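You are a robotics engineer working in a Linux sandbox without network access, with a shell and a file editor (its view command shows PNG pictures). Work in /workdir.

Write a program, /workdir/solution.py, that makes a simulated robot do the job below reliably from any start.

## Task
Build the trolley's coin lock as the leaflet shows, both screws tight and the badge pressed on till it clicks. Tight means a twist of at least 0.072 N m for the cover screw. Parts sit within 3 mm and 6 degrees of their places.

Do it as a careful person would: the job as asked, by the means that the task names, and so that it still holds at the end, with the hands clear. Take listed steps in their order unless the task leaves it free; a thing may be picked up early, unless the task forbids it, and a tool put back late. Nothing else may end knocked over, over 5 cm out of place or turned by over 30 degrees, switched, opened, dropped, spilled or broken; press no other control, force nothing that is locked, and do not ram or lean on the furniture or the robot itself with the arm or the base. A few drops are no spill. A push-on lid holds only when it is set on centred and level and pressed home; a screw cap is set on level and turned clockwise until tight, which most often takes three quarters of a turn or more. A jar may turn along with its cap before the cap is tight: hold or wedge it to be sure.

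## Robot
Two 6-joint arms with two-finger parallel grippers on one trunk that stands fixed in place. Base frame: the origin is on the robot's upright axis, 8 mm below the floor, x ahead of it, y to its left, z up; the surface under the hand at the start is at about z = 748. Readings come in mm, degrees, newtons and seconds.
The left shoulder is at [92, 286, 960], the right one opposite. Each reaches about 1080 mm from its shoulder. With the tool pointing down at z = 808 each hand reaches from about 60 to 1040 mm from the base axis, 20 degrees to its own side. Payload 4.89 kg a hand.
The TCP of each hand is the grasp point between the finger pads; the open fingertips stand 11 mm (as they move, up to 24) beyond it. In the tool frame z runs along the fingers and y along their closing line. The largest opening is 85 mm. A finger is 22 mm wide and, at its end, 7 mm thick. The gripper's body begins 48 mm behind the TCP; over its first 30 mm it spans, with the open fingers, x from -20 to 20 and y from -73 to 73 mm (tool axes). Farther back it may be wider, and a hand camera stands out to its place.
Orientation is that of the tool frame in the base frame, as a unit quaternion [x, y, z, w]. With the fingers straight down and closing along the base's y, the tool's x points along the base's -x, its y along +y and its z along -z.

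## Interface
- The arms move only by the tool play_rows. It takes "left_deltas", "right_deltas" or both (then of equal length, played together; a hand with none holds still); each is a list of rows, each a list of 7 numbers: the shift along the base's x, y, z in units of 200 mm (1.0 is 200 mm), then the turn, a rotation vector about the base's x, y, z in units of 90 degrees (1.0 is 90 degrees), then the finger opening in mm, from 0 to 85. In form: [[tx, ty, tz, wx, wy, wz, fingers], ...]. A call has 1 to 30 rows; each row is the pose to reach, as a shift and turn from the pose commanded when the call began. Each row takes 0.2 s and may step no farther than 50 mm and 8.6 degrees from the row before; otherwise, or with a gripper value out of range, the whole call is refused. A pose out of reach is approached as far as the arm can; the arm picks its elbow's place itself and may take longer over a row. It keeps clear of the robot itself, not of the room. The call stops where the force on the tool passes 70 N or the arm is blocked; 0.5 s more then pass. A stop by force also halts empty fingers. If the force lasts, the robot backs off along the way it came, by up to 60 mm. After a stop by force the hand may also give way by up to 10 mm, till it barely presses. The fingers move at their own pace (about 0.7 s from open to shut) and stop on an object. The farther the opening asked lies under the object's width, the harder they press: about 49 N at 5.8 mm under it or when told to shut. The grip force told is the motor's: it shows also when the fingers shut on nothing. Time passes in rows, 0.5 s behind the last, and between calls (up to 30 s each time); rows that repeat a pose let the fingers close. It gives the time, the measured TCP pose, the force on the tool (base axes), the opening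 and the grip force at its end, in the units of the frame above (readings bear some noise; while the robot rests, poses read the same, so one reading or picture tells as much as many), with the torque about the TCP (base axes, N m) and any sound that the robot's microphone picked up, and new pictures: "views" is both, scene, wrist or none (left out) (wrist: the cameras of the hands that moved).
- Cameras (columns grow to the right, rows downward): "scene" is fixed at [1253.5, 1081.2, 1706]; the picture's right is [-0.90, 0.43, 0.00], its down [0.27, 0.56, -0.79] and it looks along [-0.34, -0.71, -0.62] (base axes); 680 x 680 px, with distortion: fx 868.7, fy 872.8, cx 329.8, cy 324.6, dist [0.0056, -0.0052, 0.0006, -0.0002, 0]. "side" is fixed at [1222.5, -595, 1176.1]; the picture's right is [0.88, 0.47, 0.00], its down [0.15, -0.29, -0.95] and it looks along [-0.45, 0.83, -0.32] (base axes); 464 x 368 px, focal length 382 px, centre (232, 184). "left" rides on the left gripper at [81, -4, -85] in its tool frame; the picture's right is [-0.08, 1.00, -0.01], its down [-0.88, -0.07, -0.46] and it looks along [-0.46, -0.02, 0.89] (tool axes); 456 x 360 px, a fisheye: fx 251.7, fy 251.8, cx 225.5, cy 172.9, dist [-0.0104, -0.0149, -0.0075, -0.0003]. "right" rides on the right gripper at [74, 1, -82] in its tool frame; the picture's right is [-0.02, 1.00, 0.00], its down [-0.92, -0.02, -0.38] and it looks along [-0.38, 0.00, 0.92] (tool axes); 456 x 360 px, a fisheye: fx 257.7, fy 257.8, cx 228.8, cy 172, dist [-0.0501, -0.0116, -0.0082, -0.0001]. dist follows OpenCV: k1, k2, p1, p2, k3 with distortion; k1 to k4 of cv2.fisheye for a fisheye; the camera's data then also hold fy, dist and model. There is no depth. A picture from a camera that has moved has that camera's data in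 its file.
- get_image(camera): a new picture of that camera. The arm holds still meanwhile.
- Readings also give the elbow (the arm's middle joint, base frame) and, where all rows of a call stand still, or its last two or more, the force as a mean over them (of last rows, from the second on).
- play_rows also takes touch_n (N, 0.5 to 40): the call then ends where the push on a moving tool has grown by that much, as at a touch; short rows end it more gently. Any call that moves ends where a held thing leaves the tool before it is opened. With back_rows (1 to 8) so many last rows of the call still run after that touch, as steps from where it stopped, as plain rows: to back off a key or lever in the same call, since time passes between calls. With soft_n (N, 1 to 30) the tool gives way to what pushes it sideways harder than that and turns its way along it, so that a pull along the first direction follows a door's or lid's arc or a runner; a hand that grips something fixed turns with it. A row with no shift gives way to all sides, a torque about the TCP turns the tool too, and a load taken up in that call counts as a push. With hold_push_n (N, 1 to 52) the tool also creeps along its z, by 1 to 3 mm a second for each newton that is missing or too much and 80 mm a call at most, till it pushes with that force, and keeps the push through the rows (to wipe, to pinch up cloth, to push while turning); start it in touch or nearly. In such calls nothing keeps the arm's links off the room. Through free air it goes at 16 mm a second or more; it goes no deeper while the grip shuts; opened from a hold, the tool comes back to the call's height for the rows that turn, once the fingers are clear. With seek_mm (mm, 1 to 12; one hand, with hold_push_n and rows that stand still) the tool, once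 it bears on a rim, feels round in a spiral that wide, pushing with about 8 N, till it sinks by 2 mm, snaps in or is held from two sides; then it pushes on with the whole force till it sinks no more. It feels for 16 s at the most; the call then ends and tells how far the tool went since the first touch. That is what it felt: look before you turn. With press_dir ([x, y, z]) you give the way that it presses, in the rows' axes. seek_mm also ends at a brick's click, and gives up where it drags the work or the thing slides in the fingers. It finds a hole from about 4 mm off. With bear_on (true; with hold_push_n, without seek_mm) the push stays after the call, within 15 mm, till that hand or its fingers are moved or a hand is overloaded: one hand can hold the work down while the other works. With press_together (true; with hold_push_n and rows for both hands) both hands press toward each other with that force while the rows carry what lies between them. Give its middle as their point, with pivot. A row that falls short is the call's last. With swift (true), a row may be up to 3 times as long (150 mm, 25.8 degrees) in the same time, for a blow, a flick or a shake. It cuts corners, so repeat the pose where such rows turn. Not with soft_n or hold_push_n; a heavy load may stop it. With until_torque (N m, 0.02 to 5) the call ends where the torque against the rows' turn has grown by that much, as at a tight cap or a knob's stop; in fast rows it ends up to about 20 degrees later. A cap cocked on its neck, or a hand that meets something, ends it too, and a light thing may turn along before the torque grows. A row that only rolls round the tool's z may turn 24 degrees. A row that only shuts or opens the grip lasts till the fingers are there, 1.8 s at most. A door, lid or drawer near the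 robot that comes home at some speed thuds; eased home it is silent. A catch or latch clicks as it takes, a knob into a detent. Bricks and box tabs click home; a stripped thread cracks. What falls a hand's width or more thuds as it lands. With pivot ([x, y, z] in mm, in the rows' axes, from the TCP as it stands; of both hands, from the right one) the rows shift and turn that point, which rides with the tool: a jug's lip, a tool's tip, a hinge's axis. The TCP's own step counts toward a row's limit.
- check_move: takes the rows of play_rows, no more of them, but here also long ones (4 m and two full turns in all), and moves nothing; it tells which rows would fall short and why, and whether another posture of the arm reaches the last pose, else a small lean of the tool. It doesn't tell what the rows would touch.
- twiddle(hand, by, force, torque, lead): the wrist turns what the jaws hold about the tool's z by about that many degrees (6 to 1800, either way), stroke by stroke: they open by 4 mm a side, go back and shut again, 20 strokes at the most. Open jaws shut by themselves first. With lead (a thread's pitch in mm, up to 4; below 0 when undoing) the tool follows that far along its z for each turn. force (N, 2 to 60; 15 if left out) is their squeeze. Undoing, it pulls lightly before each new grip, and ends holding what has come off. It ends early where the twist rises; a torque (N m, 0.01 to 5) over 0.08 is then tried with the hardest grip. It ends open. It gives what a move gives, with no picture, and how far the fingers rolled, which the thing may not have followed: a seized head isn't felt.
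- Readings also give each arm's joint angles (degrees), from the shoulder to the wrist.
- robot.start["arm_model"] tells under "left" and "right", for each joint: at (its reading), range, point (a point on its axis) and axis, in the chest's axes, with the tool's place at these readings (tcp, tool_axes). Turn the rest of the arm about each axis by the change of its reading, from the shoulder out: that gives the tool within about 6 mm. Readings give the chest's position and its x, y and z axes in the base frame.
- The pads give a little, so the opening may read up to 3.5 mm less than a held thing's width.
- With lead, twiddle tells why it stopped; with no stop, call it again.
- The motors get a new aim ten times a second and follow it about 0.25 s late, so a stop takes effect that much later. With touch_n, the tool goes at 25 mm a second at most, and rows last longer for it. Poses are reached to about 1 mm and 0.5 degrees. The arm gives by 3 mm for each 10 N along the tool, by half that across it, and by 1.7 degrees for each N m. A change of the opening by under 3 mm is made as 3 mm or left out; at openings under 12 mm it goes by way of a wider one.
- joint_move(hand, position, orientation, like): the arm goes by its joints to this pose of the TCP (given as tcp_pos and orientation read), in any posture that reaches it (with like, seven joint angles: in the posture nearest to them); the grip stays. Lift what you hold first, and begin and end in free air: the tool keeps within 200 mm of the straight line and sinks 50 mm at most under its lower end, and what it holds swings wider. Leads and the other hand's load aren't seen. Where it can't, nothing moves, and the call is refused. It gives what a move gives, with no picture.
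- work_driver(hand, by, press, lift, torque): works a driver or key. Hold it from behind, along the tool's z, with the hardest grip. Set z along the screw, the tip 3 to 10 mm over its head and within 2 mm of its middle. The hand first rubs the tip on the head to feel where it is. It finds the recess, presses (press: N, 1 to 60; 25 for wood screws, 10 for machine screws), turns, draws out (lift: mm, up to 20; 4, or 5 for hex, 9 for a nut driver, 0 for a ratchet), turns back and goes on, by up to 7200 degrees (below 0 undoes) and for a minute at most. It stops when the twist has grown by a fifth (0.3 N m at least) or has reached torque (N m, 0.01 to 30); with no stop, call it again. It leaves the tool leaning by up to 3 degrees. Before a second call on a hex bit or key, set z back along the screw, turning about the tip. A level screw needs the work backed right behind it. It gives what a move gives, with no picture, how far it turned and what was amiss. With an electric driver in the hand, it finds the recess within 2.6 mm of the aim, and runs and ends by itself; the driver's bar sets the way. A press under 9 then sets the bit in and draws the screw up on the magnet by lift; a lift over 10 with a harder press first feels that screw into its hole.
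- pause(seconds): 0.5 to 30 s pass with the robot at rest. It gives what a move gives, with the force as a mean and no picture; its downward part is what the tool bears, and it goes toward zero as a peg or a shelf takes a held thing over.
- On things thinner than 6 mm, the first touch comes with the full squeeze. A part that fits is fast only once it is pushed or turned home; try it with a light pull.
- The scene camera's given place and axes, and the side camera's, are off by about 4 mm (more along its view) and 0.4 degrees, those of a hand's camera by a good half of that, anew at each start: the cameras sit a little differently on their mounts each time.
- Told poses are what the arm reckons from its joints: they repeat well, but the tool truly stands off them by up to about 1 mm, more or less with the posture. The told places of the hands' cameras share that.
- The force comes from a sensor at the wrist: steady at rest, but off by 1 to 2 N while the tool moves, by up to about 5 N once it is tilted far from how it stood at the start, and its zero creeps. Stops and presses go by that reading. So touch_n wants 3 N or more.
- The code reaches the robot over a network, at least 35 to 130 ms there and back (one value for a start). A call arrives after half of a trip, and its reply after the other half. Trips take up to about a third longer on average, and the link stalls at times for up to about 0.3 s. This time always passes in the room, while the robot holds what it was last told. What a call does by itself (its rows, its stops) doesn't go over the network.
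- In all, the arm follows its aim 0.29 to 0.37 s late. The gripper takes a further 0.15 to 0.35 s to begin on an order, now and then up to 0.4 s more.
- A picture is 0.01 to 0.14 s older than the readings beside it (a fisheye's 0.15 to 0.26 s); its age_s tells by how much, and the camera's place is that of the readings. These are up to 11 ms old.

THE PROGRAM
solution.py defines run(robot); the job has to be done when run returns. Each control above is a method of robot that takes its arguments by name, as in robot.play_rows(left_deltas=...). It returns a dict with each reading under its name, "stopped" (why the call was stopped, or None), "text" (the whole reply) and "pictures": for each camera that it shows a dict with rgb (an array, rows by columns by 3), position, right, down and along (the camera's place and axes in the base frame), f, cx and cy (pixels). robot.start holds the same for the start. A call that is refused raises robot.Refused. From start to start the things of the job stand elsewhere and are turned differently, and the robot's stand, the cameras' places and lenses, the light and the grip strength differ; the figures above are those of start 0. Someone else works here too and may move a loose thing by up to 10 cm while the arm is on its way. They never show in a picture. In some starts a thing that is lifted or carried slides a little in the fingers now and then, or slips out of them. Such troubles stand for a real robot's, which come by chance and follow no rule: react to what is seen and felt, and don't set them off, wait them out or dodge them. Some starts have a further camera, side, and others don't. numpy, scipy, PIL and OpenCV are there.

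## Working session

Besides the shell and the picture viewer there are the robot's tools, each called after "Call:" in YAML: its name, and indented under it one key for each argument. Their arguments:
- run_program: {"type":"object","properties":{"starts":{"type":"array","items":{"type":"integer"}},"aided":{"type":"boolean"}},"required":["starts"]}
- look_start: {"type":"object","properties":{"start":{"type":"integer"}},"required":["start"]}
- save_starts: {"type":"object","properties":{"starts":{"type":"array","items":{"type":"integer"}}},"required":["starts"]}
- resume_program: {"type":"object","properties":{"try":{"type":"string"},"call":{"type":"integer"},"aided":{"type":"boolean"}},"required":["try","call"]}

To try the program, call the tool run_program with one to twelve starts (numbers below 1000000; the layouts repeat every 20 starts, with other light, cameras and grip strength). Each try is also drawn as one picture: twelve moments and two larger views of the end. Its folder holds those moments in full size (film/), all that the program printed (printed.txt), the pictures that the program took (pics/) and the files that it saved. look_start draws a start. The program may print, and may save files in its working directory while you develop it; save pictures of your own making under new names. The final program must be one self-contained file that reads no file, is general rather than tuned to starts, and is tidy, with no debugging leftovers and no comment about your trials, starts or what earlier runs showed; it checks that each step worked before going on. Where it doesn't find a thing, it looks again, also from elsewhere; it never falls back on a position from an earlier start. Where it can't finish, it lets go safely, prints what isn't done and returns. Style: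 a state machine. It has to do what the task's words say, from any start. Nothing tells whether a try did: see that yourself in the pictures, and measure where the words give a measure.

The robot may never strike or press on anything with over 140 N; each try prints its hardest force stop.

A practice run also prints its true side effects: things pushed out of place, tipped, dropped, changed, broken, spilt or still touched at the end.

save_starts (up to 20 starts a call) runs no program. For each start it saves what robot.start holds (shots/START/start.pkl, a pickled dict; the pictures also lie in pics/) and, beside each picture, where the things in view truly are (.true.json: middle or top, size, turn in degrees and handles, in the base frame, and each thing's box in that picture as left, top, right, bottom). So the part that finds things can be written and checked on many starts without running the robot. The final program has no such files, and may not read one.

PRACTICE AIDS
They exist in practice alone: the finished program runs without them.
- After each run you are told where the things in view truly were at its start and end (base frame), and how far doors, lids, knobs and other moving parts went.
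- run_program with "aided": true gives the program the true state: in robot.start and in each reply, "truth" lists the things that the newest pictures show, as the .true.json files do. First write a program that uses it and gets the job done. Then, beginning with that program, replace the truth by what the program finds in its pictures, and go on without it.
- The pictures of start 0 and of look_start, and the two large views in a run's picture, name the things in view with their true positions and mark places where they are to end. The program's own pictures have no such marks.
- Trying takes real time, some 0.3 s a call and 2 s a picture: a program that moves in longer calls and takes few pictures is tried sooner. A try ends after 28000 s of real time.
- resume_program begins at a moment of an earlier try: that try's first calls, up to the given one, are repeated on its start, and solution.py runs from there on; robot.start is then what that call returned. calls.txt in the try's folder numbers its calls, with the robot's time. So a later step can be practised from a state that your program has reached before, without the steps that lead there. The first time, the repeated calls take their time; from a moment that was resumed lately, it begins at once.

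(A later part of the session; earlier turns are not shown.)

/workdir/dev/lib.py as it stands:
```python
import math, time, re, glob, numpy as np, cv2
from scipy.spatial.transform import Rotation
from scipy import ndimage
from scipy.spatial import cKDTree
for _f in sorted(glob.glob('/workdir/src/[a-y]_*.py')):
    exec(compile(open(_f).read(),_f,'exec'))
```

```bash
cd /workdir && ls && wc -l src/* dev/* && cat dev/lib.py && cat src/a_geometry.py src/b_shapes.py
```

```text
dev
pics
runs
shots
solution.py
src
start0
tmp
     72 src/a_geometry.py
    127 src/b_shapes.py
     55 src/c_kinematics.py
    155 src/d_view.py
      0 dev/__pycache__
     98 dev/ba.py
     74 dev/camlib.py
      6 dev/lib.py
     51 dev/mv.py
    638 totalwc: dev/__pycache__: Is a directory
```

```bash
cd /workdir && cat src/c_kinematics.py src/d_view.py && cat dev/camlib.py dev/mv.py
```

```text
# ---------------------------------------------------------------------------
# An arm's kinematics and the room that it takes up
# ---------------------------------------------------------------------------


class Linkage:
    """Closed-form kinematics of one arm with its elbow up, from the robot's own arm model."""

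    JOINTS = [0, 1, 3, 4, 5, 6]

    def __init__(self, model, chest):
        points, axes = np.array(model["point"]), np.array(model["axis"])
        across = axes[1]
        self.base = points[0] + chest
        self.offsets = (points[[1, 3, 6]] - points[0]) @ across
        flat = points - np.outer(points @ across, across)
        self.upper, self.fore = norm(flat[3] - flat[1]), norm(flat[4] - flat[3])
        out = (points[6] - points[5]) @ axes[5]
        self.wrist = abs(out)
        self.hand = norm(np.array(model["tcp"]) - points[5] - out * axes[5])
        self.signs = np.sign([axes[0, 2], axes[6] @ np.array(model["tool_axes"])[2]])
        self.limits = np.array(model["range"])[self.JOINTS]

    def solve(self, tools):
        """For N tool poses: the reach to spare (mm), the joint angles, and balls that cover the links."""
        tools = np.asarray(tools).reshape(-1, 4, 4)
        along = tools[:, :3, 2]
        hub = tools[:, :3, 3] - self.hand * along - self.base
        radius = np.maximum(norm(hub[:, :2]), abs(self.offsets[2]) + 1)
        heading = np.arctan2(hub[:, 1], hub[:, 0]) - np.arcsin(self.offsets[2] / radius)
        out = np.stack([np.cos(heading), np.sin(heading), 0 * heading], 1)
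        across = np.stack([-np.sin(heading), np.cos(heading), 0 * heading], 1)
        link = unit(np.cross(along, across))
        wrist = hub - self.wrist * link
        far, high = (wrist * out).sum(1), wrist[:, 2]
        span = np.hypot(far, high)
        bend = np.arccos(np.clip((span**2 - self.upper**2 - self.fore**2) / (2 * self.upper * self.fore), -1, 1))
        lift = np.arctan2(far, high) - np.arctan2(self.fore * np.sin(bend), self.upper + self.fore * np.cos(bend))
        pitch = np.arctan2(link[:, 2], (link * out).sum(1))
        swing = np.arccos(np.clip((along * across).sum(1) * np.sign(self.offsets[2]), -1, 1))
        roll = np.arctan2((link * tools[:, :3, 1]).sum(1), -(link * tools[:, :3, 0]).sum(1))
        joints = np.degrees(
            np.stack([heading * self.signs[0], lift, bend, lift + bend + pitch, swing, roll * self.signs[1]], 1))
        to_limit = np.minimum(joints - self.limits[:, 0], self.limits[:, 1] - joints).min(1)
        spare = np.minimum(self.upper + self.fore - span, 4 * to_limit)

        elbow = self.upper * (out * np.sin(lift)[:, None] + np.outer(np.cos(lift), [0, 0, 1]))
        first, second, third = (offset * across for offset in self.offsets)
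        side = np.sign(self.offsets[2]) * across
        bars = [(first + 0.4 * elbow, first + elbow, 8, 60), (elbow + first + 10 * side, elbow + second, 4, 62),
                (elbow + second, wrist - third + second, 14, 44), (wrist - third + second - 20 * side, wrist, 5, 44),
                (wrist - 20 * link, hub, 4, 44), (hub - 20 * along, hub + 110 * along, 5, 44)]
        centres = np.concatenate([np.linspace(a, b, n, axis=1) for a, b, n, _ in bars], 1) + self.base
        radii = np.concatenate([[r] * n for _, _, n, r in bars])
        return spare, joints, centres, radii
# ---------------------------------------------------------------------------
# Pictures, and fitting a shape's edges to them
# ---------------------------------------------------------------------------


class View:
    """One picture with its camera. blinds are the (shape, pose) pairs that stood before the lens."""

    def __init__(self, picture, correction=np.eye(4), blinds=()):
        self.rgb = np.asarray(picture["rgb"], np.uint8)
        self.told = shift(*picture["position"])
        left, _, right = np.linalg.svd(np.array([picture[axis] for axis in ("right", "down", "along")], float).T)
        self.told[:3, :3] = left @ right
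        self.pose = self.told @ correction
        self.focal = np.array([picture["f"], picture.get("fy", picture["f"])], float)
        self.centre = np.array([picture["cx"], picture["cy"]], float)
        self.fisheye = picture.get("model") == "fisheye"
        self.dist = np.r_[picture.get("dist", []), np.zeros(5)][:5]
        self.blinds = list(blinds)
        self._slopes = None

    @property
    def eye(self):
        return self.pose[:3, 3]

    def project(self, points, pose=None):
        local = carry(inverse(self.pose if pose is None else pose), points)
        k = self.dist
        if self.fisheye:
            radius = np.maximum(np.hypot(local[..., 0], local[..., 1]), 1e-9)
            angle = np.minimum(np.arctan2(radius, local[..., 2]), 1.3)
            square = angle * angle
            bent = angle * (1 + square * (k[0] + square * (k[1] + square * (k[2] + square * k[3]))))
            return local[..., :2] * (bent / radius)[..., None] * self.focal + self.centre
        depth = np.maximum(local[..., 2], 1e-6)
        x, y = np.clip(local[..., 0] / depth, -1.2, 1.2), np.clip(local[..., 1] / depth, -1.2, 1.2)
        square = x * x + y * y
        gain = 1 + square * (k[0] + square * (k[1] + square * k[4]))
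        bent = [x * gain + 2 * k[2] * x * y + k[3] * (square + 2 * x * x),
                y * gain + 2 * k[3] * x * y + k[2] * (square + 2 * y * y)]
        return np.stack(bent, -1) * self.focal + self.centre

    def covers(self, pixels, margin=3):
        """Which pixels lie in the picture and, for a fisheye, in its lit circle."""
        size = np.array(self.rgb.shape[1::-1])
        inside = ((pixels > margin) & (pixels < size - 1 - margin)).all(-1)
        return inside & (norm(pixels - self.centre) < 0.51 * size[0] - margin) if self.fisheye else inside

    def sees(self, points, blinds=()):
        """Which points lie in the picture with nothing known in front of them."""
        seen = self.covers(self.project(points))
        for shape, pose in [*self.blinds, *blinds]:
            local = inverse(pose)
            seen[seen] = ~shape.hides(carry(local, points[seen]), carry(local, self.eye))
        return seen

    def colours(self, points):
        return sample(self.rgb, self.project(points)).astype(np.float32)

    def slopes(self):
        """The picture's derivatives along its rows and columns, for each colour."""
        if self._slopes is None:
            smooth = cv2.GaussianBlur(self.rgb.astype(np.float32), (0, 0), 0.5)
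            self._slopes = [cv2.Scharr(smooth, -1, *order) / 32 for order in ((1, 0), (0, 1))]
        return self._slopes


def sample(image, pixels, way=cv2.INTER_LINEAR):
    flat = np.asarray(pixels, np.float32).reshape(-1, 2)
    rows = np.concatenate([flat, np.zeros((512 - len(flat) % 512, 2), np.float32)]).reshape(-1, 512, 2)
    values = cv2.remap(image, rows, None, way, borderMode=cv2.BORDER_REPLICATE)
    return values.reshape(-1, *image.shape[2:])[:len(flat)].reshape(*np.shape(pixels)[:-1], *image.shape[2:])


class EdgeMatch:
    """Where a picture shows an edge next to each visible edge point of a shape."""

    def __init__(self, view, shape, pose, reach, blinds=()):
        index = shape.seen_from(carry(inverse(pose), view.eye))
        self.index = index[view.sees(carry(pose, shape.points[index]), blinds)]
        self.view, self.points = view, shape.points[self.index]
        pixels = view.project(carry(pose, self.points))
        along = view.project(carry(pose, self.points + 0.1 * shape.tangents[self.index])) - pixels
        scale = view.focal[0] / norm(carry(pose, shape.middle) - view.eye)
        length = np.minimum(norm(along) / (0.1 * scale), 1.0)
        along = unit(along)
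        self.normals = np.stack([-along[:, 1], along[:, 0]], 1)

        steps = np.arange(-reach - 0.5, reach + 0.6, 0.5)
        line = pixels[:, None] + steps[:, None] * self.normals[:, None]
        patch = line[None] + np.array([-1.0, 0.0, 1.0])[:, None, None, None] * along[:, None]
        dx, dy = (sample(slope, patch, cv2.INTER_CUBIC).mean(0) for slope in view.slopes())
        across = norm(dx * self.normals[:, None, :1] + dy * self.normals[:, None, 1:])
        lengthwise = norm(dx * along[:, None, :1] + dy * along[:, None, 1:])
        inner = across[:, 1:-1]
        peaks = (inner >= across[:, :-2]) & (inner > across[:, 2:]) & (inner > 1.5 * lengthwise[:, 1:-1])
        appeal = peaks * inner / (inner + 12) * np.exp(-0.5 * (steps[1:-1] / (0.8 * reach)) ** 2)
        rows, best = np.arange(len(pixels)), appeal.argmax(1)
        before, top, after = (across[rows, best + k] for k in range(3))
        offset = steps[best + 1] + 0.25 * (before - after) / np.minimum(before - 2 * top + after, -1e-6)
        self.found = pixels + np.clip(offset, -reach - 1, reach + 1)[:, None] * self.normals
        self.strength = peaks[rows, best] * top**4 / (top**4 + 4.0**4)
        self.share = length * np.where(self._crowded(pixels, along), 0.25, 1.0)

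    def _crowded(self, pixels, along):
        """Points whose edge blurs into a neighbouring parallel one."""
        crowded = np.zeros(len(pixels), bool)
        a, b = cKDTree(pixels).query_pairs(3.2, output_type="ndarray").T
        apart = np.abs(((pixels[a] - pixels[b]) * self.normals[a]).sum(1))
        close = (np.abs((along[a] * along[b]).sum(1)) > 0.98) & (apart > 0.5) & (apart < 2.6)
        crowded[a[close]] = crowded[b[close]] = True
        return crowded

    def errors(self, pose, camera=None):
        return ((self.view.project(carry(pose, self.points), camera) - self.found) * self.normals).sum(1)


def settle(errors_at, values, spread, weights, scale):
    """Robust least squares on pixel errors, with the values held near zero by their spread."""
    errors = errors_at(values)
    slopes = np.stack([(errors_at(values + step) - errors) / 0.01 for step in 0.01 * np.eye(len(values))], 1)
    stiffness, change = 1 / np.square(spread), np.zeros(len(values))
    for _ in range(5):
        trust = weights / (1 + ((errors + slopes @ change) / scale) ** 2) ** 2
        change = -np.linalg.solve((slopes.T * trust) @ slopes + np.diag(stiffness),
                                  slopes.T @ (trust * errors) + stiffness * values)
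    return values + change


def nudged(pose, values, centre=(0, 0, 0)):
    """The pose shifted along, and turned about, the base's axes through a point of its own."""
    about = shift(*carry(pose, centre))
    return shift(*values[:3]) @ about @ turn(*values[3:6]) @ inverse(about) @ pose


def support_of(matches, errors):
    """The share of the expected edges that the pictures show where they should be."""
    share = np.concatenate([match.share for match in matches])
    strength = np.concatenate([match.strength for match in matches])
    return float((share * strength * np.exp(-0.5 * (errors / 0.8) ** 2)).sum() / (share.sum() + 2))


def fit(shape, guess, views, spread, reaches=(4, 3, 2, 1.5), blinds=()):
    """Moves a guessed pose onto the edges in the views. Returns the pose and its support (0 to 1)."""
    values = np.zeros(6)

    def errors_at(trial):
        pose = nudged(guess, trial, shape.middle)
        return np.concatenate([match.errors(pose) for match in matches])

    for reach in reaches:
        matches = [EdgeMatch(view, shape, nudged(guess, values, shape.middle), reach, blinds) for view in views]
        weights = np.concatenate([match.share * match.strength for match in matches])
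        values = settle(errors_at, values, np.asarray(spread, float), weights, 0.7 * reach)
    return nudged(guess, values, shape.middle), support_of(matches, errors_at(values))
import numpy as np, cv2, json, pickle, glob
from scipy.spatial.transform import Rotation as Rot
class Cam:
    def __init__(s,p):
        s.rgb=np.asarray(p['rgb']); s.pos=np.array(p['position'],float)
        R=np.array([p['right'],p['down'],p['along']],float).T
        u,_,v=np.linalg.svd(R); s.R=u@v
        s.fx=p['f']; s.fy=p.get('fy',p['f']); s.cx=p['cx']; s.cy=p['cy']
        s.model=p.get('model','pin'); s.k=np.array(p.get('dist',[0]*5),float)
    def proj(s,P):
        q=(np.asarray(P,float)-s.pos)@s.R
        if s.model=='fisheye':
            r=np.hypot(q[...,0],q[...,1]); t=np.arctan2(r,q[...,2]); t2=t*t; k=s.k
            d=t*(1+t2*(k[0]+t2*(k[1]+t2*(k[2]+t2*k[3]))))/np.maximum(r,1e-9)
            x,y=q[...,0]*d,q[...,1]*d
        else:
            x,y=q[...,0]/q[...,2],q[...,1]/q[...,2]; k=s.k; r2=x*x+y*y
            g=1+r2*(k[0]+r2*(k[1]+r2*k[4]))
            x,y=x*g+2*k[2]*x*y+k[3]*(r2+2*x*x),y*g+k[2]*(r2+2*y*y)+2*k[3]*x*y
        return np.stack([x*s.fx+s.cx,y*s.fy+s.cy],-1)
    def ray(s,uv):
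        uv=np.asarray(uv,float); x=(uv[...,0]-s.cx)/s.fx; y=(uv[...,1]-s.cy)/s.fy; k=s.k
        if s.model=='fisheye':
            d=np.hypot(x,y); t=d.copy()
            for _ in range(12):
                t2=t*t; t=d/(1+t2*(k[0]+t2*(k[1]+t2*(k[2]+t2*k[3]))))
            g=np.sin(t)/np.maximum(d,1e-9); v=np.stack([x*g,y*g,np.cos(t)],-1)
        else:
            x0,y0=x,y
            for _ in range(8):
                r2=x*x+y*y; g=1+r2*(k[0]+r2*(k[1]+r2*k[4]))
                x,y=(x0-2*k[2]*x*y-k[3]*(r2+2*x*x))/g,(y0-k[2]*(r2+2*y*y)-2*k[3]*x*y)/g
            v=np.stack([x,y,np.ones_like(x)],-1); v/=np.linalg.norm(v,axis=-1,keepdims=True)
        return v@s.R.T
    def onz(s,uv,z):
        r=s.ray(uv); return s.pos+r*((z-s.pos[2])/r[...,2])[...,None]
    def ortho(s,o,ex,ey,xr,yr,res,interp=cv2.INTER_CUBIC):
        xs=np.arange(xr[0],xr[1]+1e-6,res); ys=np.arange(yr[1],yr[0]-1e-6,-res)
        P=np.asarray(o,float)+xs[None,:,None]*np.asarray(ex,float)+ys[:,None,None]*np.asarray(ey,float)
        uv=s.proj(P).astype(np.float32)
        return cv2.remap(s.rgb,uv[...,0],uv[...,1],interp)
def start(s): return pickle.load(open(f'/workdir/shots/{s}/start.pkl','rb'))
def truth(s):
    th={}
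    for f in glob.glob(f'/workdir/shots/{s}/pics/*.true.json'):
        for t in json.load(open(f))['things']: th[(t['name'],tuple(t['centre']))]=t
    return list(th.values())
def save(name,im): cv2.imwrite(name,np.ascontiguousarray(np.clip(im,0,255).astype(np.uint8)[...,::-1]) if im.ndim==3 else np.clip(im,0,255).astype(np.uint8))
def grid(ims,n):
    h=max(i.shape[0] for i in ims); w=max(i.shape[1] for i in ims)
    G=np.zeros((h*((len(ims)+n-1)//n),w*n,3),np.uint8)
    for k,i in enumerate(ims):
        if i.ndim==2: i=np.repeat(i[...,None],3,2)
        G[k//n*h:k//n*h+i.shape[0],k%n*w:k%n*w+i.shape[1]]=np.clip(i,0,255)
    return G
def closeup(c,P,half,px=300):
    P=np.asarray(P,float); a=P-c.pos; a/=np.linalg.norm(a)
    ex=np.cross(c.R[:,1],a); ex/=np.linalg.norm(ex); ey=np.cross(a,ex)
    return c.ortho(P,-ex,ey,(-half,half),(-half,half),2*half/(px-1))
def gridded(c,o,yaw,xr,yr,res,step=10):
    a=np.radians(yaw); ex=[np.cos(a),np.sin(a),0]; ey=[-np.sin(a),np.cos(a),0]
    im=c.ortho(o,ex,ey,xr,yr,res).copy()
    for x in np.arange(np.ceil(xr[0]/step)*step,xr[1],step):
        u=int(round((x-xr[0])/res)); cv2.putText(im,f'{x:.0f}',(u-8,12),0,0.4,(255,255,0),1)
        for y in np.arange(np.ceil(yr[0]/step)*step,yr[1],step):
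            v=int(round((yr[1]-y)/res)); cv2.drawMarker(im,(u,v),(255,255,0),0,5,1); cv2.putText(im,f'{y:.0f}',(2,v+4),0,0.4,(255,255,0),1)
    return im
def gridded2(c,o,ex,ey,xr,yr,res,step=10,gam=.55):
    im=(255*(c.ortho(o,ex,ey,xr,yr,res)/255.)**gam).astype(np.uint8)
    for x in np.arange(np.ceil(xr[0]/step)*step,xr[1],step):
        u=int(round((x-xr[0])/res)); cv2.putText(im,f'{x:.0f}',(u-8,12),0,0.35,(255,255,0),1)
        for y in np.arange(np.ceil(yr[0]/step)*step,yr[1],step):
            v=int(round((yr[1]-y)/res)); cv2.drawMarker(im,(u,v),(255,255,0),0,3,1); cv2.putText(im,f'{y:.0f}',(2,v+4),0,0.35,(255,255,0),1)
    return im
import pickle
from lib import *
def ori(p,yaw=0,lean=0,roll=0):
    "lean>0: fingertips point away from the camera side"
    return shift(*p)@turn(z=yaw)@turn(y=-lean)@turn(x=roll)@DOWN
class Bot:
    def __init__(s,robot,model=None):
        s.r=robot; s.last=dict(robot.start); s.log=[]; s.T={}; s.g={}; s.k={}
        st=model or robot.start
        for h in('left','right'):
            s.sync(h); s.g[h]=min(85,s.last[h+'_grip_width']); s.k[h]=Linkage(st['arm_model'][h],np.array(st['chest position']))
            if s.last[h+'_finger_force']>5: s.g[h]=0
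    def told(s,h):
        T=shift(*s.last[h+'_tcp_pos']); T[:3,:3]=Rotation.from_quat(s.last[h+'_orientation']).as_matrix(); return T
    def sync(s,h): s.T[h]=s.told(h)
    def note(s,r):
        s.last={**s.last,**r}
        for l in r['text'].split('\n'):
            if not re.match(r'(time_s|left_|right_|chest|taken|hardest press|stops so far|(left|right) joints allow)',l): print('   >',l)
        return r
    def path(s,h,G,step=40,astep=8):
        A=s.T[h]; ya,la=yaw_and_lean(A); yb,lb=yaw_and_lean(G)
        for dy in (wrap(yb-ya),wrap(yb-ya)+360,wrap(yb-ya)-360):
            n=max(1,int(np.ceil(max(norm(G[:3,3]-A[:3,3])/step,(abs(dy)+norm(lb-la))/astep))))
            P=[tool_pose(A[:3,3]+(G[:3,3]-A[:3,3])*f,ya+dy*f,la+(lb-la)*f) for f in np.arange(1,n+1)/n]
            sp,j,c,r=s.k[h].solve([A]+P)
            if np.abs(np.diff(j[:,5])).max()<60: break
        if sp[1:].min()<3: print('UNREACHABLE',h,G[:3,3],sp.min()); return None
        return P
    def move(s,h,G=None,g=None,step=40,astep=8,hold=0,**kw):
        G=s.T[h] if G is None else G
        if g is not None: s.g[h]=g
        P=s.path(h,G,step,astep)
        if P is None: return None
        P+= [G]*hold
        while P:
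            c,P=P[:30],P[30:]; A=s.T[h]
            rows=[[*((T[:3,3]-A[:3,3])/200),*(rotation_of(T@inverse(A))/90),s.g[h]] for T in c]
            r=s.note(s.r.play_rows(**{h+'_deltas':[[float(x) for x in q] for q in rows]},**kw)); s.T[h]=c[-1]
            if r['stopped']:
                print('stopped',r['stopped']); s.sync(h); return r
        e=np.array(r[h+'_tcp_pos'])-G[:3,3]
        if norm(e)>3: print('OFF',h,e)
        return r
    def shot(s,cam,tag=''):
        r=s.note(s.r.get_image(camera=cam))
        s.log.append(dict(tag=tag,cam=cam,pic=r['pictures'][cam],read={k:v for k,v in s.last.items() if k not in('pictures','arm_model')},cmd=dict(s.T),told={h:s.told(h) for h in s.T}))
        return r
    def st(s,h,tag=''):
        l=s.last; print(tag,l['time_s'],'tcp',l[h+'_tcp_pos'],'cmd',np.round(s.T[h][:3,3],1),'F',l[h+'_force'],'M',l[h+'_wrist_torque'],'w',l[h+'_grip_width'],l[h+'_finger_force'])
    def dump(s,name='log.pkl'): pickle.dump(s.log,open(name,'wb'))
```

```bash
cd /workdir && cat dev/lib.py src/a_geometry.py src/b_shapes.py && cat dev/ba.py && cat solution.py
```

```text
import math, time, re, glob, numpy as np, cv2
from scipy.spatial.transform import Rotation
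from scipy import ndimage
from scipy.spatial import cKDTree
for _f in sorted(glob.glob('/workdir/src/[a-y]_*.py')):
    exec(compile(open(_f).read(),_f,'exec'))
# ---------------------------------------------------------------------------
# Poses: 4 x 4 matrices, in mm and degrees
# ---------------------------------------------------------------------------


def shift(x=0.0, y=0.0, z=0.0):
    pose = np.eye(4)
    pose[:3, 3] = x, y, z
    return pose


def turn(x=0.0, y=0.0, z=0.0):
    """The pose that turns by the rotation vector (x, y, z)."""
    pose = np.eye(4)
    pose[:3, :3] = cv2.Rodrigues(np.radians([float(x), float(y), float(z)]))[0]
    return pose


def level(x, y, z, yaw):
    return shift(x, y, z) @ turn(z=yaw)


def inverse(pose):
    result = np.eye(4)
    result[:3, :3] = pose[:3, :3].T
    result[:3, 3] = -pose[:3, 3] @ pose[:3, :3]
    return result


def carry(pose, points):
    """Points given in the pose's frame, in the frame that the pose is given in."""
    return np.asarray(points, float) @ pose[:3, :3].T + pose[:3, 3]


def rotation_of(pose):
    return Rotation.from_matrix(pose[:3, :3]).as_rotvec(degrees=True)


def yaw_of(pose):
    return math.degrees(math.atan2(pose[1, 0] - pose[0, 1], pose[0, 0] + pose[1, 1]))


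def tilt_of(pose):
    return math.degrees(math.acos(min(1.0, max(-1.0, pose[2, 2]))))


def wrap(angle, period=360.0):
    return (angle + period / 2) % period - period / 2


def norm(vectors):
    return np.linalg.norm(vectors, axis=-1)


def unit(vectors):
    vectors = np.asarray(vectors, float)
    return vectors / np.maximum(norm(vectors), 1e-12)[..., None]


DOWN = turn(y=180)


def tool_pose(point, yaw, lean=(0.0, 0.0)):
    """A tool that points down, turned by yaw and then leant by a level rotation vector."""
    return shift(*point) @ turn(*lean) @ turn(z=yaw) @ DOWN


def yaw_and_lean(tool):
    """The yaw and lean that tool_pose takes to give this pose."""
    axis = tool[:3, 2]
    lean = unit([axis[1], -axis[0]]) * math.degrees(math.atan2(math.hypot(*axis[:2]), -axis[2]))
    return yaw_of(turn(*-lean) @ tool @ DOWN), lean
# ---------------------------------------------------------------------------
# Shapes: upright prisms that are added or cut away, and their edges
# ---------------------------------------------------------------------------


def box(x0, x1, y0, y1):
    x0, x1, y0, y1 = min(x0, x1), max(x0, x1), min(y0, y1), max(y0, y1)
    return np.array([[x0, y0], [x1, y0], [x1, y1], [x0, y1]], float)


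def oblong(x, y, length, width):
    return box(x - length / 2, x + length / 2, y - width / 2, y + width / 2)


def disc(x, y, diameter, corners=24):
    angles = np.arange(corners) * 2 * np.pi / corners
    return np.stack([np.cos(angles), np.sin(angles)], 1) * diameter / 2 + [x, y]


def solid(outline, low, high):
    return np.asarray(outline, float), low, high, True


def hollow(outline, low, high):
    return np.asarray(outline, float), low, high, False


def outline_edges(outline, z):
    ring = np.c_[outline, np.full(len(outline), z)]
    return np.stack([ring, np.roll(ring, -1, 0)], 1)


def side_normals(outline):
    sides = np.roll(outline, -1, 0) - outline
    return unit(np.c_[sides[:, 1], -sides[:, 0], np.zeros(len(sides))])


def wireframe(prisms, marks):
    """All edges as pairs of ends, with the normals of the two faces that meet there."""
    ends, faces = [], []
    for outline, low, high, _ in prisms:
        sides = side_normals(outline)
        up = np.tile([0.0, 0.0, 1.0], (len(outline), 1))
        bottom, top = outline_edges(outline, low), outline_edges(outline, high)
        ends += [bottom, top, np.stack([bottom[:, 0], top[:, 0]], 1)]
        faces += [np.stack(pair, 1) for pair in ((sides, -up), (sides, up), (np.roll(sides, 1, 0), sides))]
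    for outline, z in marks:
        ends.append(outline_edges(np.asarray(outline, float), z))
        faces.append(np.tile([0.0, 0.0, 1.0], (len(outline), 2, 1)))
    return np.concatenate(ends), np.concatenate(faces)


class Shape:
    """A rigid thing made of convex upright prisms; marks are outlines printed on a top face."""

    def __init__(self, prisms, marks=(), spacing=1.5, cell=0.25):
        self.prisms, self.cell = prisms, cell
        self.corners = np.concatenate([outline_edges(o, z)[:, 0] for o, *zs, adds in prisms if adds for z in zs])
        self.low, self.high = self.corners.min(0), self.corners.max(0)
        self.middle, self.radius = (self.low + self.high) / 2, norm(self.high - self.low) / 2
        self._map_heights()
        self._sample_edges(*wireframe(prisms, marks), spacing)

    @staticmethod
    def _within(outline, points):
        normals = side_normals(outline)[:, :2]
        return (points[..., :2] @ normals.T <= (outline * normals).sum(1)).all(-1)

    def _map_heights(self):
        spans = [np.arange(self.low[i] - self.cell / 2, self.high[i] + self.cell, self.cell) for i in (0, 1)]
        grid = np.stack(np.meshgrid(*spans, indexing="ij"), -1)
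        self.floor, self.roof = np.full(grid.shape[:2], 1e6), np.full(grid.shape[:2], -1e6)
        for outline, low, high, adds in self.prisms:
            here = self._within(outline, grid)
            if adds:
                self.floor[here] = np.minimum(self.floor[here], low)
                self.roof[here] = np.maximum(self.roof[here], high)
            else:
                from_above, from_below = here & (self.roof <= high), here & (self.floor >= low)
                self.roof[from_above] = np.minimum(self.roof[from_above], low)
                self.floor[from_below] = np.maximum(self.floor[from_below], high)

    def _holds_exactly(self, points):
        inside = np.zeros(points.shape[:-1], bool)
        for outline, low, high, adds in self.prisms:
            inside[self._within(outline, points) & (points[..., 2] > low) & (points[..., 2] < high)] = adds
        return inside

    def _sample_edges(self, ends, faces, spacing):
        """Keeps the stretches of the wireframe that are true creases, limbs of round faces, or print."""
        counts = np.maximum(1, np.round(norm(ends[:, 1] - ends[:, 0]) / spacing)).astype(int)
        edge = np.repeat(np.arange(len(ends)), counts)
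        part = np.concatenate([(np.arange(n) + 0.5) / n for n in counts])[:, None]
        points = ends[edge, 0] * (1 - part) + ends[edge, 1] * part
        first, second = faces[edge, 0], faces[edge, 1]
        bend = (first * second).sum(1)
        printed, smooth = bend > 0.9999, (bend > 0.8) & (bend <= 0.9999)
        probes = np.stack([unit(a * first + b * second) for a in (1, -1) for b in (1, -1)], 1)
        filled = self._holds_exactly(points[:, None] + 0.05 * probes)
        keep = printed | np.where(smooth, filled[:, 0] != filled[:, 3], filled.sum(1) % 2 == 1)
        outward = np.where(printed[:, None], first, unit((probes * ~filled[..., None]).sum(1)))
        self.edge, self.part, self.points = edge[keep], part[keep], points[keep]
        self.tangents = unit(ends[:, 1] - ends[:, 0])[self.edge]
        self.faces, self.smooth, self.printed, self.outward = faces[self.edge], smooth[keep], printed[keep], outward[keep]

    def holds(self, points):
        """Which points, given in the shape's own frame, lie in its material."""
        cells = np.floor((points[..., :2] - self.low[:2]) / self.cell).astype(int) + 1
        i, j = (np.clip(cells[..., k], 0, self.roof.shape[k] - 1) for k in (0, 1))
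        return (points[..., 2] > self.floor[i, j]) & (points[..., 2] < self.roof[i, j])

    def hides(self, points, eye):
        """Which points the shape hides from an eye; all in the shape's own frame."""
        rays = unit(eye - points) + 1e-9
        near, far = (self.low - points) / rays, (self.high - points) / rays
        enter = np.maximum(np.minimum(near, far).max(1), 0)
        leave = np.minimum(np.maximum(near, far).min(1), norm(eye - points))
        hidden = leave > enter
        steps = enter[hidden, None] + (leave - enter)[hidden, None] * np.linspace(0.02, 0.99, 32) ** 1.5
        hidden[hidden] = self.holds(points[hidden, None] + steps[..., None] * rays[hidden, None]).any(1)
        return hidden

    def seen_from(self, eye):
        """The indices of the edge points that show from an eye in the shape's own frame."""
        facing = np.einsum("nki,ni->nk", self.faces, eye - self.points)
        shown = np.flatnonzero(~self.smooth | (facing[:, 0] * facing[:, 1] < 0))
        return shown[~self.hides(self.points[shown] + 1.2 * self.cell * self.outward[shown], eye)]
from lib import *
from camlib import save,grid,Cam,closeup,start,truth
import pickle
np.set_printoptions(suppress=True,precision=2,linewidth=200)
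def overlay(view,items,P,half,px=380,blinds=(),gain=1.0,found=False):
    P=np.asarray(P,float); c=view.project(P); r=half*view.focal[0]/norm(P-view.eye); s=px/(2*r)
    M=np.array([[s,0,-(c[0]-r)*s],[0,s,-(c[1]-r)*s]])
    im=np.clip(cv2.warpAffine(view.rgb,M,(px,px),flags=cv2.INTER_CUBIC)*gain,0,255).astype(np.uint8)
    for sh,T in items:
        m=EdgeMatch(view,sh,T,1.5,blinds); uv=view.project(carry(T,m.points))*s+M[:,2]; e=m.errors(T)
        for p,w,ee in zip(uv,m.strength,e):
            cv2.circle(im,tuple(np.round(p*16).astype(int)),14,(0,255,0) if w>.5 and abs(ee)<.8 else (255,0,255),-1,cv2.LINE_AA,4)
    return im
def bundle(make,par,free,groups,corr=None,spread=(3,3,3,.05,.05,3),camspread=(2,2,2,.3,.3,.3),reaches=(6,4,3,2,1.5,1.5),perview=0,verbose=True,**kw):
    """groups: list of (pose,[views]); views have .key for the camera's correction"""
    par=dict(par); keys=sorted({v.key for _,vs in groups for v in vs}); corr=corr or {}
    nv=sum(len(vs) for _,vs in groups)
    sp=np.r_[np.tile(spread,len(groups)),np.tile(camspread,len(keys)),np.full(len(free),2.),np.full(3*nv if perview else 0,perview)]
    x=np.zeros(len(sp)); o1=6*len(groups); o2=o1+6*len(keys); o3=o2+len(free)
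    P=lambda x:{**par,**{k:par[k]+x[o2+i] for i,k in enumerate(free)}}
    C=lambda x,k:corr.get(k,np.eye(4))@nudged(np.eye(4),x[o1+6*keys.index(k):][:6])
    def cam(x,v,i): return (shift(*x[o3+3*i:o3+3*i+3]) if perview else np.eye(4))@v.told@C(x,v.key)
    for reach in reaches:
        sh=Shape(*make(P(x)),**kw); ms=[]
        for g,(T,vs) in enumerate(groups):
            for v in vs:
                v.pose=cam(x,v,len(ms)); ms.append((g,EdgeMatch(v,sh,nudged(T,x[6*g:6*g+6]),reach)))
        def err(x):
            ends,_=wireframe(*make(P(x))); pts=ends[sh.edge,0]*(1-sh.part)+ends[sh.edge,1]*sh.part; out=[]
            for i,(g,m) in enumerate(ms):
                m.points=pts[m.index]; out.append(m.errors(nudged(groups[g][0],x[6*g:6*g+6]),cam(x,m.view,i)))
            return np.concatenate(out)
        w=np.concatenate([m.share*m.strength for _,m in ms])
        x=settle(err,x,sp,w*4,0.7*reach)
    e=err(x)
    for i,(g,m) in enumerate(ms): m.view.pose=cam(x,m.view,i)
    poses=[nudged(T,x[6*g:6*g+6]) for g,(T,_) in enumerate(groups)]
    if verbose:
        print('support %.2f med|e| %.3f'%(support_of([m for _,m in ms],e),np.median(np.abs(e[w>.5]))),{k:round(float(P(x)[k]),2) for k in free})
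        for T in poses: print('  pose',T[:3,3],'yaw %.2f tilt %.2f'%(yaw_of(T),tilt_of(T)))
        if camspread[0]>.5:
            for k in keys: print('  cam',k,C(x,k)[:3,3],rotation_of(C(x,k)))
        if perview and verbose>1: print(x[o3:].reshape(-1,3))
    return P(x),poses,{k:C(x,k) for k in keys},Shape(*make(P(x)),**kw)
def views(L,idx,corr={},pre=''):
    out=[]
    for i in idx:
        k=pre+L[i]['cam']; v=View(L[i]['pic'],corr.get(k,np.eye(4))); v.key=k; v.log=L[i]; out.append(v)
    return out
def housing(p):
    g=lambda k:p[k]
    pr=[solid(box(-p['L'],p['L'],-p['W'],p['W']),-p['T'],p['rim']),
        hollow(box(-p['l'],p['l'],-p['w'],p['w']),0,p['rim']+1),
        hollow(box(-70,-50,-p['g1'],p['g1']),0,p['rim']+1),hollow(box(50,70,-p['g2'],p['g2']),0,p['rim']+1)]
    pr=[solid(box(-p['L'],p['L'],-p['W'],p['W']),-p['T'],0)]
    for s in(1,-1):
        pr+=[solid(box(-p['L'],p['L'],s*p['w'],s*p['W']),0,p['rim']),solid(box(-p['L'],-p['l'],s*p['g1'],s*p['W']),0,p['rim']),solid(box(p['l'],p['L'],s*p['g2'],s*p['W']),0,p['rim']),
             hollow(oblong(p['bx'],s*p['by'],p['bs'],p['bs']),-p['bd'],0),hollow(oblong(p['hx'],s*p['hy'],p['hs'],p['hs']),-9,0),solid(disc(p['px'],s*p['py'],p['pd']),0,p['ph'])]
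    pr+=[hollow(oblong(p[k+'x'],0,p[k+'l'],p[k+'w']),-p[k+'d'],0) for k in 'asd']
    return pr,[]
HP=dict(L=62,W=32.5,T=10,rim=4,l=58.5,w=29.5,g1=7,g2=17,bx=-24.6,by=21,bs=8.6,bd=4,hx=16.7,hy=20,hs=5,px=-2.3,py=12.5,pd=3.6,ph=14,ax=-44.7,al=12.6,aw=16.8,ad=5,sx=-12.5,sl=37,sw=10.6,sd=5,dx=32.7,dl=36.7,dw=18.6,dd=5)
HP=dict(L=62.4,W=33.4,T=12.8,rim=3.5,l=58.4,w=29.4,g1=7,g2=17,bx=-24,by=21.2,bs=8.6,bd=5,hx=17,hy=20,hs=5.1,px=-2,py=12.5,pd=4,ph=14,ax=-44,al=12.8,aw=16.8,ad=5,sx=-12,sl=36.8,sw=10.8,sd=5,dx=33,dl=36.8,dw=18.8,dd=5)
def badge(p):
    arrow=[[p['a0'],p['ay']-p['aw']],[p['a1'],p['ay']-p['aw']],[p['a1'],p['ay']-p['ah']],[p['a2'],p['ay']],[p['a1'],p['ay']+p['ah']],[p['a1'],p['ay']+p['aw']],[p['a0'],p['ay']+p['aw']]]
    return [solid(oblong(0,0,p['l'],p['w']),0,p['h'])],[(disc(0,p['cy'],p['d0']),p['h']),(disc(0,p['cy'],p['d1']),p['h']),(arrow,p['h'])]
BP=dict(l=24,w=34,h=11,cy=-6,d0=15,d1=12,a0=-8,a1=0,a2=8,ay=9,aw=1.3,ah=4.5)
def slide(p): return [solid(oblong(0,0,p['l'],p['w']),0,p['h'])],[(oblong(p[k],0,p['ml'],p['mw']),p['h']) for k in('m0','m1')]
SP=dict(l=36,w=10,h=15,m0=-8,m1=8,ml=2,mw=8)
def pawl(p): return [solid(disc(0,0,p['D']),0,p['h']),solid([[0,-p['w0']],[0,p['w0']],[p['x1'],p['w1']],[p['x2'],0],[p['x1'],-p['w1']]],0,p['h']),hollow(disc(0,0,p['d']),-1,p['h']+1)][:2]+[hollow(disc(0,0,p['d']),0,p['h'])],[]
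PP=dict(D=12,d=4.8,h=10.3,w0=3.5,w1=3.5,x1=-26,x2=-30)
def anchor(p): return [solid(oblong(0,0,p['l'],p['w']),0,p['h']),solid(box(p['n'],-5,-p['nw'],p['nw']),p['n0'],p['n1']),solid(disc(p['rx'],0,p['D']),p['r0'],p['r1']),hollow(disc(p['rx'],0,p['d']),p['r0'],p['r1'])],[]
AP=dict(l=12,w=16,h=15,n=-19,nw=4,n0=5.5,n1=9,rx=-24,D=12.5,d=7.5,r0=6.5,r1=8)
def cover(p):
    pr=[solid(oblong(0,0,p['l'],p['w']),0,p['h']),solid(oblong(p['fx'],0,p['fl'],p['fw']),p['h'],p['fh']),hollow(oblong(p['fx'],0,p['il'],p['iw']),p['h'],p['fh']),hollow(box(50,p['l']/2,-p['sw'],p['sw']),0,p['sh']),hollow(box(-50,-p['l']/2,-p['nw'],p['nw']),0,p['nh'])]
    return pr+[hollow(disc(p['hx'],s*p['hy'],p['hd']),0,p['h']) for s in(1,-1)],[]
CP=dict(l=116,w=58,h=25,fx=-30,fl=30,fw=40,fh=27.5,il=24.8,iw=34.8,sw=15,sh=11,nw=6,nh=6,hx=17,hy=20,hd=6)
def drawer(p): return [solid(oblong(0,0,36,18),0,5),solid(box(p['x0'],p['x1'],-p['w'],p['w']),p['z0'],p['h']),hollow(disc(p['cx'],0,p['cd'],36),p['cz'],p['h'])],[]
DP=dict(x0=-24,x1=37,w=14,z0=5,h=15,cx=22,cd=25,cz=13)
def plate(p):
    return [solid(box(p['x0'],p['e0'],-p['w'],p['w']),0,p['t']),solid(box(p['e0'],p['e1'],-p['ew'],p['ew']),0,p['t']),solid(box(p['f0'],p['f1'],-p['fw'],p['fw']),p['t'],p['h'])]+[hollow(disc(0,s*p['hy'],p['d']),0,p['t']) for s in(1,-1)],[]
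GP=dict(x0=-30.5,w=16,t=1.5,e0=-5,e1=5.5,ew=18,f0=-23,f1=2,fw=1.5,h=10,hy=12.5,d=5.5)
def rig(p):
    pr=[solid(box(-62.4,62.4,-33.4,33.4),-12.8,3.5)]
    for s in(1,-1): pr+=[solid(box(-p['bx'],p['bx'],s*p['y0'],s*p['y1']),-60,p['bh']),solid(box(-p['fx'],p['fx'],s*p['y0'],s*p['y1']),-60,p['fh'])]
    return pr+[solid(box(-p['r'],p['r'],-80,80),p['tz']-1,p['tz']+1)],[]
RP=dict(bx=18,y0=75,y1=105,bh=-10,fx=40,fh=-57,r=14,tz=-28)
def strip(p):
    pr=[solid(box(-p['w0'],p['w0'],p['y0'],p['y1']),0,p['h0']),solid(box(-p['w1'],p['w1'],p['y1'],p['y2']),0,p['h1'])]
    return pr+[hollow(oblong(0,y,p['s0'],p['s0']),3,p['h0']) for y in(0,45)]+[hollow(oblong(0,p[y],p['s1'],p['s1']),3,p['h1']) for y in('b0','b1')],[(disc(0,p[y],p['rd']),p['h1']) for y in('r0','r1')]
TP=dict(w0=14,w1=14,y0=-15,y1=60,y2=153,h0=16,h1=9,s0=5.2,s1=9,b0=90,b1=135,r0=73,r1=148,rd=7)
def leaflet(p): return [solid(box(-p['H'],0,-p['W'],p['W']),-1,0)],[]
def block(p): return [solid(box(-p['w'],p['w'],p['y0'],p['y1']),0,p['h'])],[]
def rounded(a,r,n=5):
    return np.array([[sx*(a-r)+r*np.cos(t),sy*(a-r)+r*np.sin(t)] for k,(sx,sy) in enumerate(((1,1),(-1,1),(-1,-1),(1,-1))) for t in np.radians(90*k+np.linspace(0,90,n))])
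def driver(p):
    a,b=p['ca'],p['cb']
    return [solid(rounded(p['a'],p['r']),p['z0'],p['z1'])],[([[a,-b],[a,b],[b,b],[b,a],[-b,a],[-b,b],[-a,b],[-a,-b],[-b,-b],[-b,-a],[b,-a],[b,-b]],0)]
EP=dict(a=21,r=7,z0=-108,z1=-3,ca=5,cb=1)
import sys, os
sys.path.insert(0,'/workdir/dev')
from mv import *
def run(robot):
    b=Bot(robot); h='left'; out=[]
    T0=ori([850,150,850],9)
    b.move(h,ori([850,150,1100],9)); b.move(h,T0,hold=3)
    def rec(tag):
        out.append((tag,b.T[h][:3,3]-T0[:3,3],np.array(b.last['left_tcp_pos'])-T0[:3,3],b.last['left_joint angles'],b.last['left_force'],b.last['time_s']))
    for d in np.arange(0,4,.2): b.move(h,shift(d)@T0); rec('x')
    for d in np.arange(0,4,.2): b.move(h,shift(3.8,d)@T0); rec('y')
    for d in np.arange(0,2,.2): b.move(h,shift(3.8,3.8,-d)@T0); rec('z')
    for d in np.arange(0,1.6,.2):
        b.move(h,shift(0,d,10)@T0); b.move(h,shift(0,d,0)@T0); rec('fromabove')
    for d in np.arange(0,1.6,.2):
        b.move(h,shift(-6,d-6,6)@T0); b.move(h,shift(0,d,0)@T0,step=2); rec('diag')
    for k in range(4):
        b.move(h,shift(-6,-6,6)@T0); b.move(h,shift(0,0,0)@T0,step=2); rec('same')
        b.move(h,hold=10); rec('hold')
    pickle.dump(out,open('out.pkl','wb'))
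```

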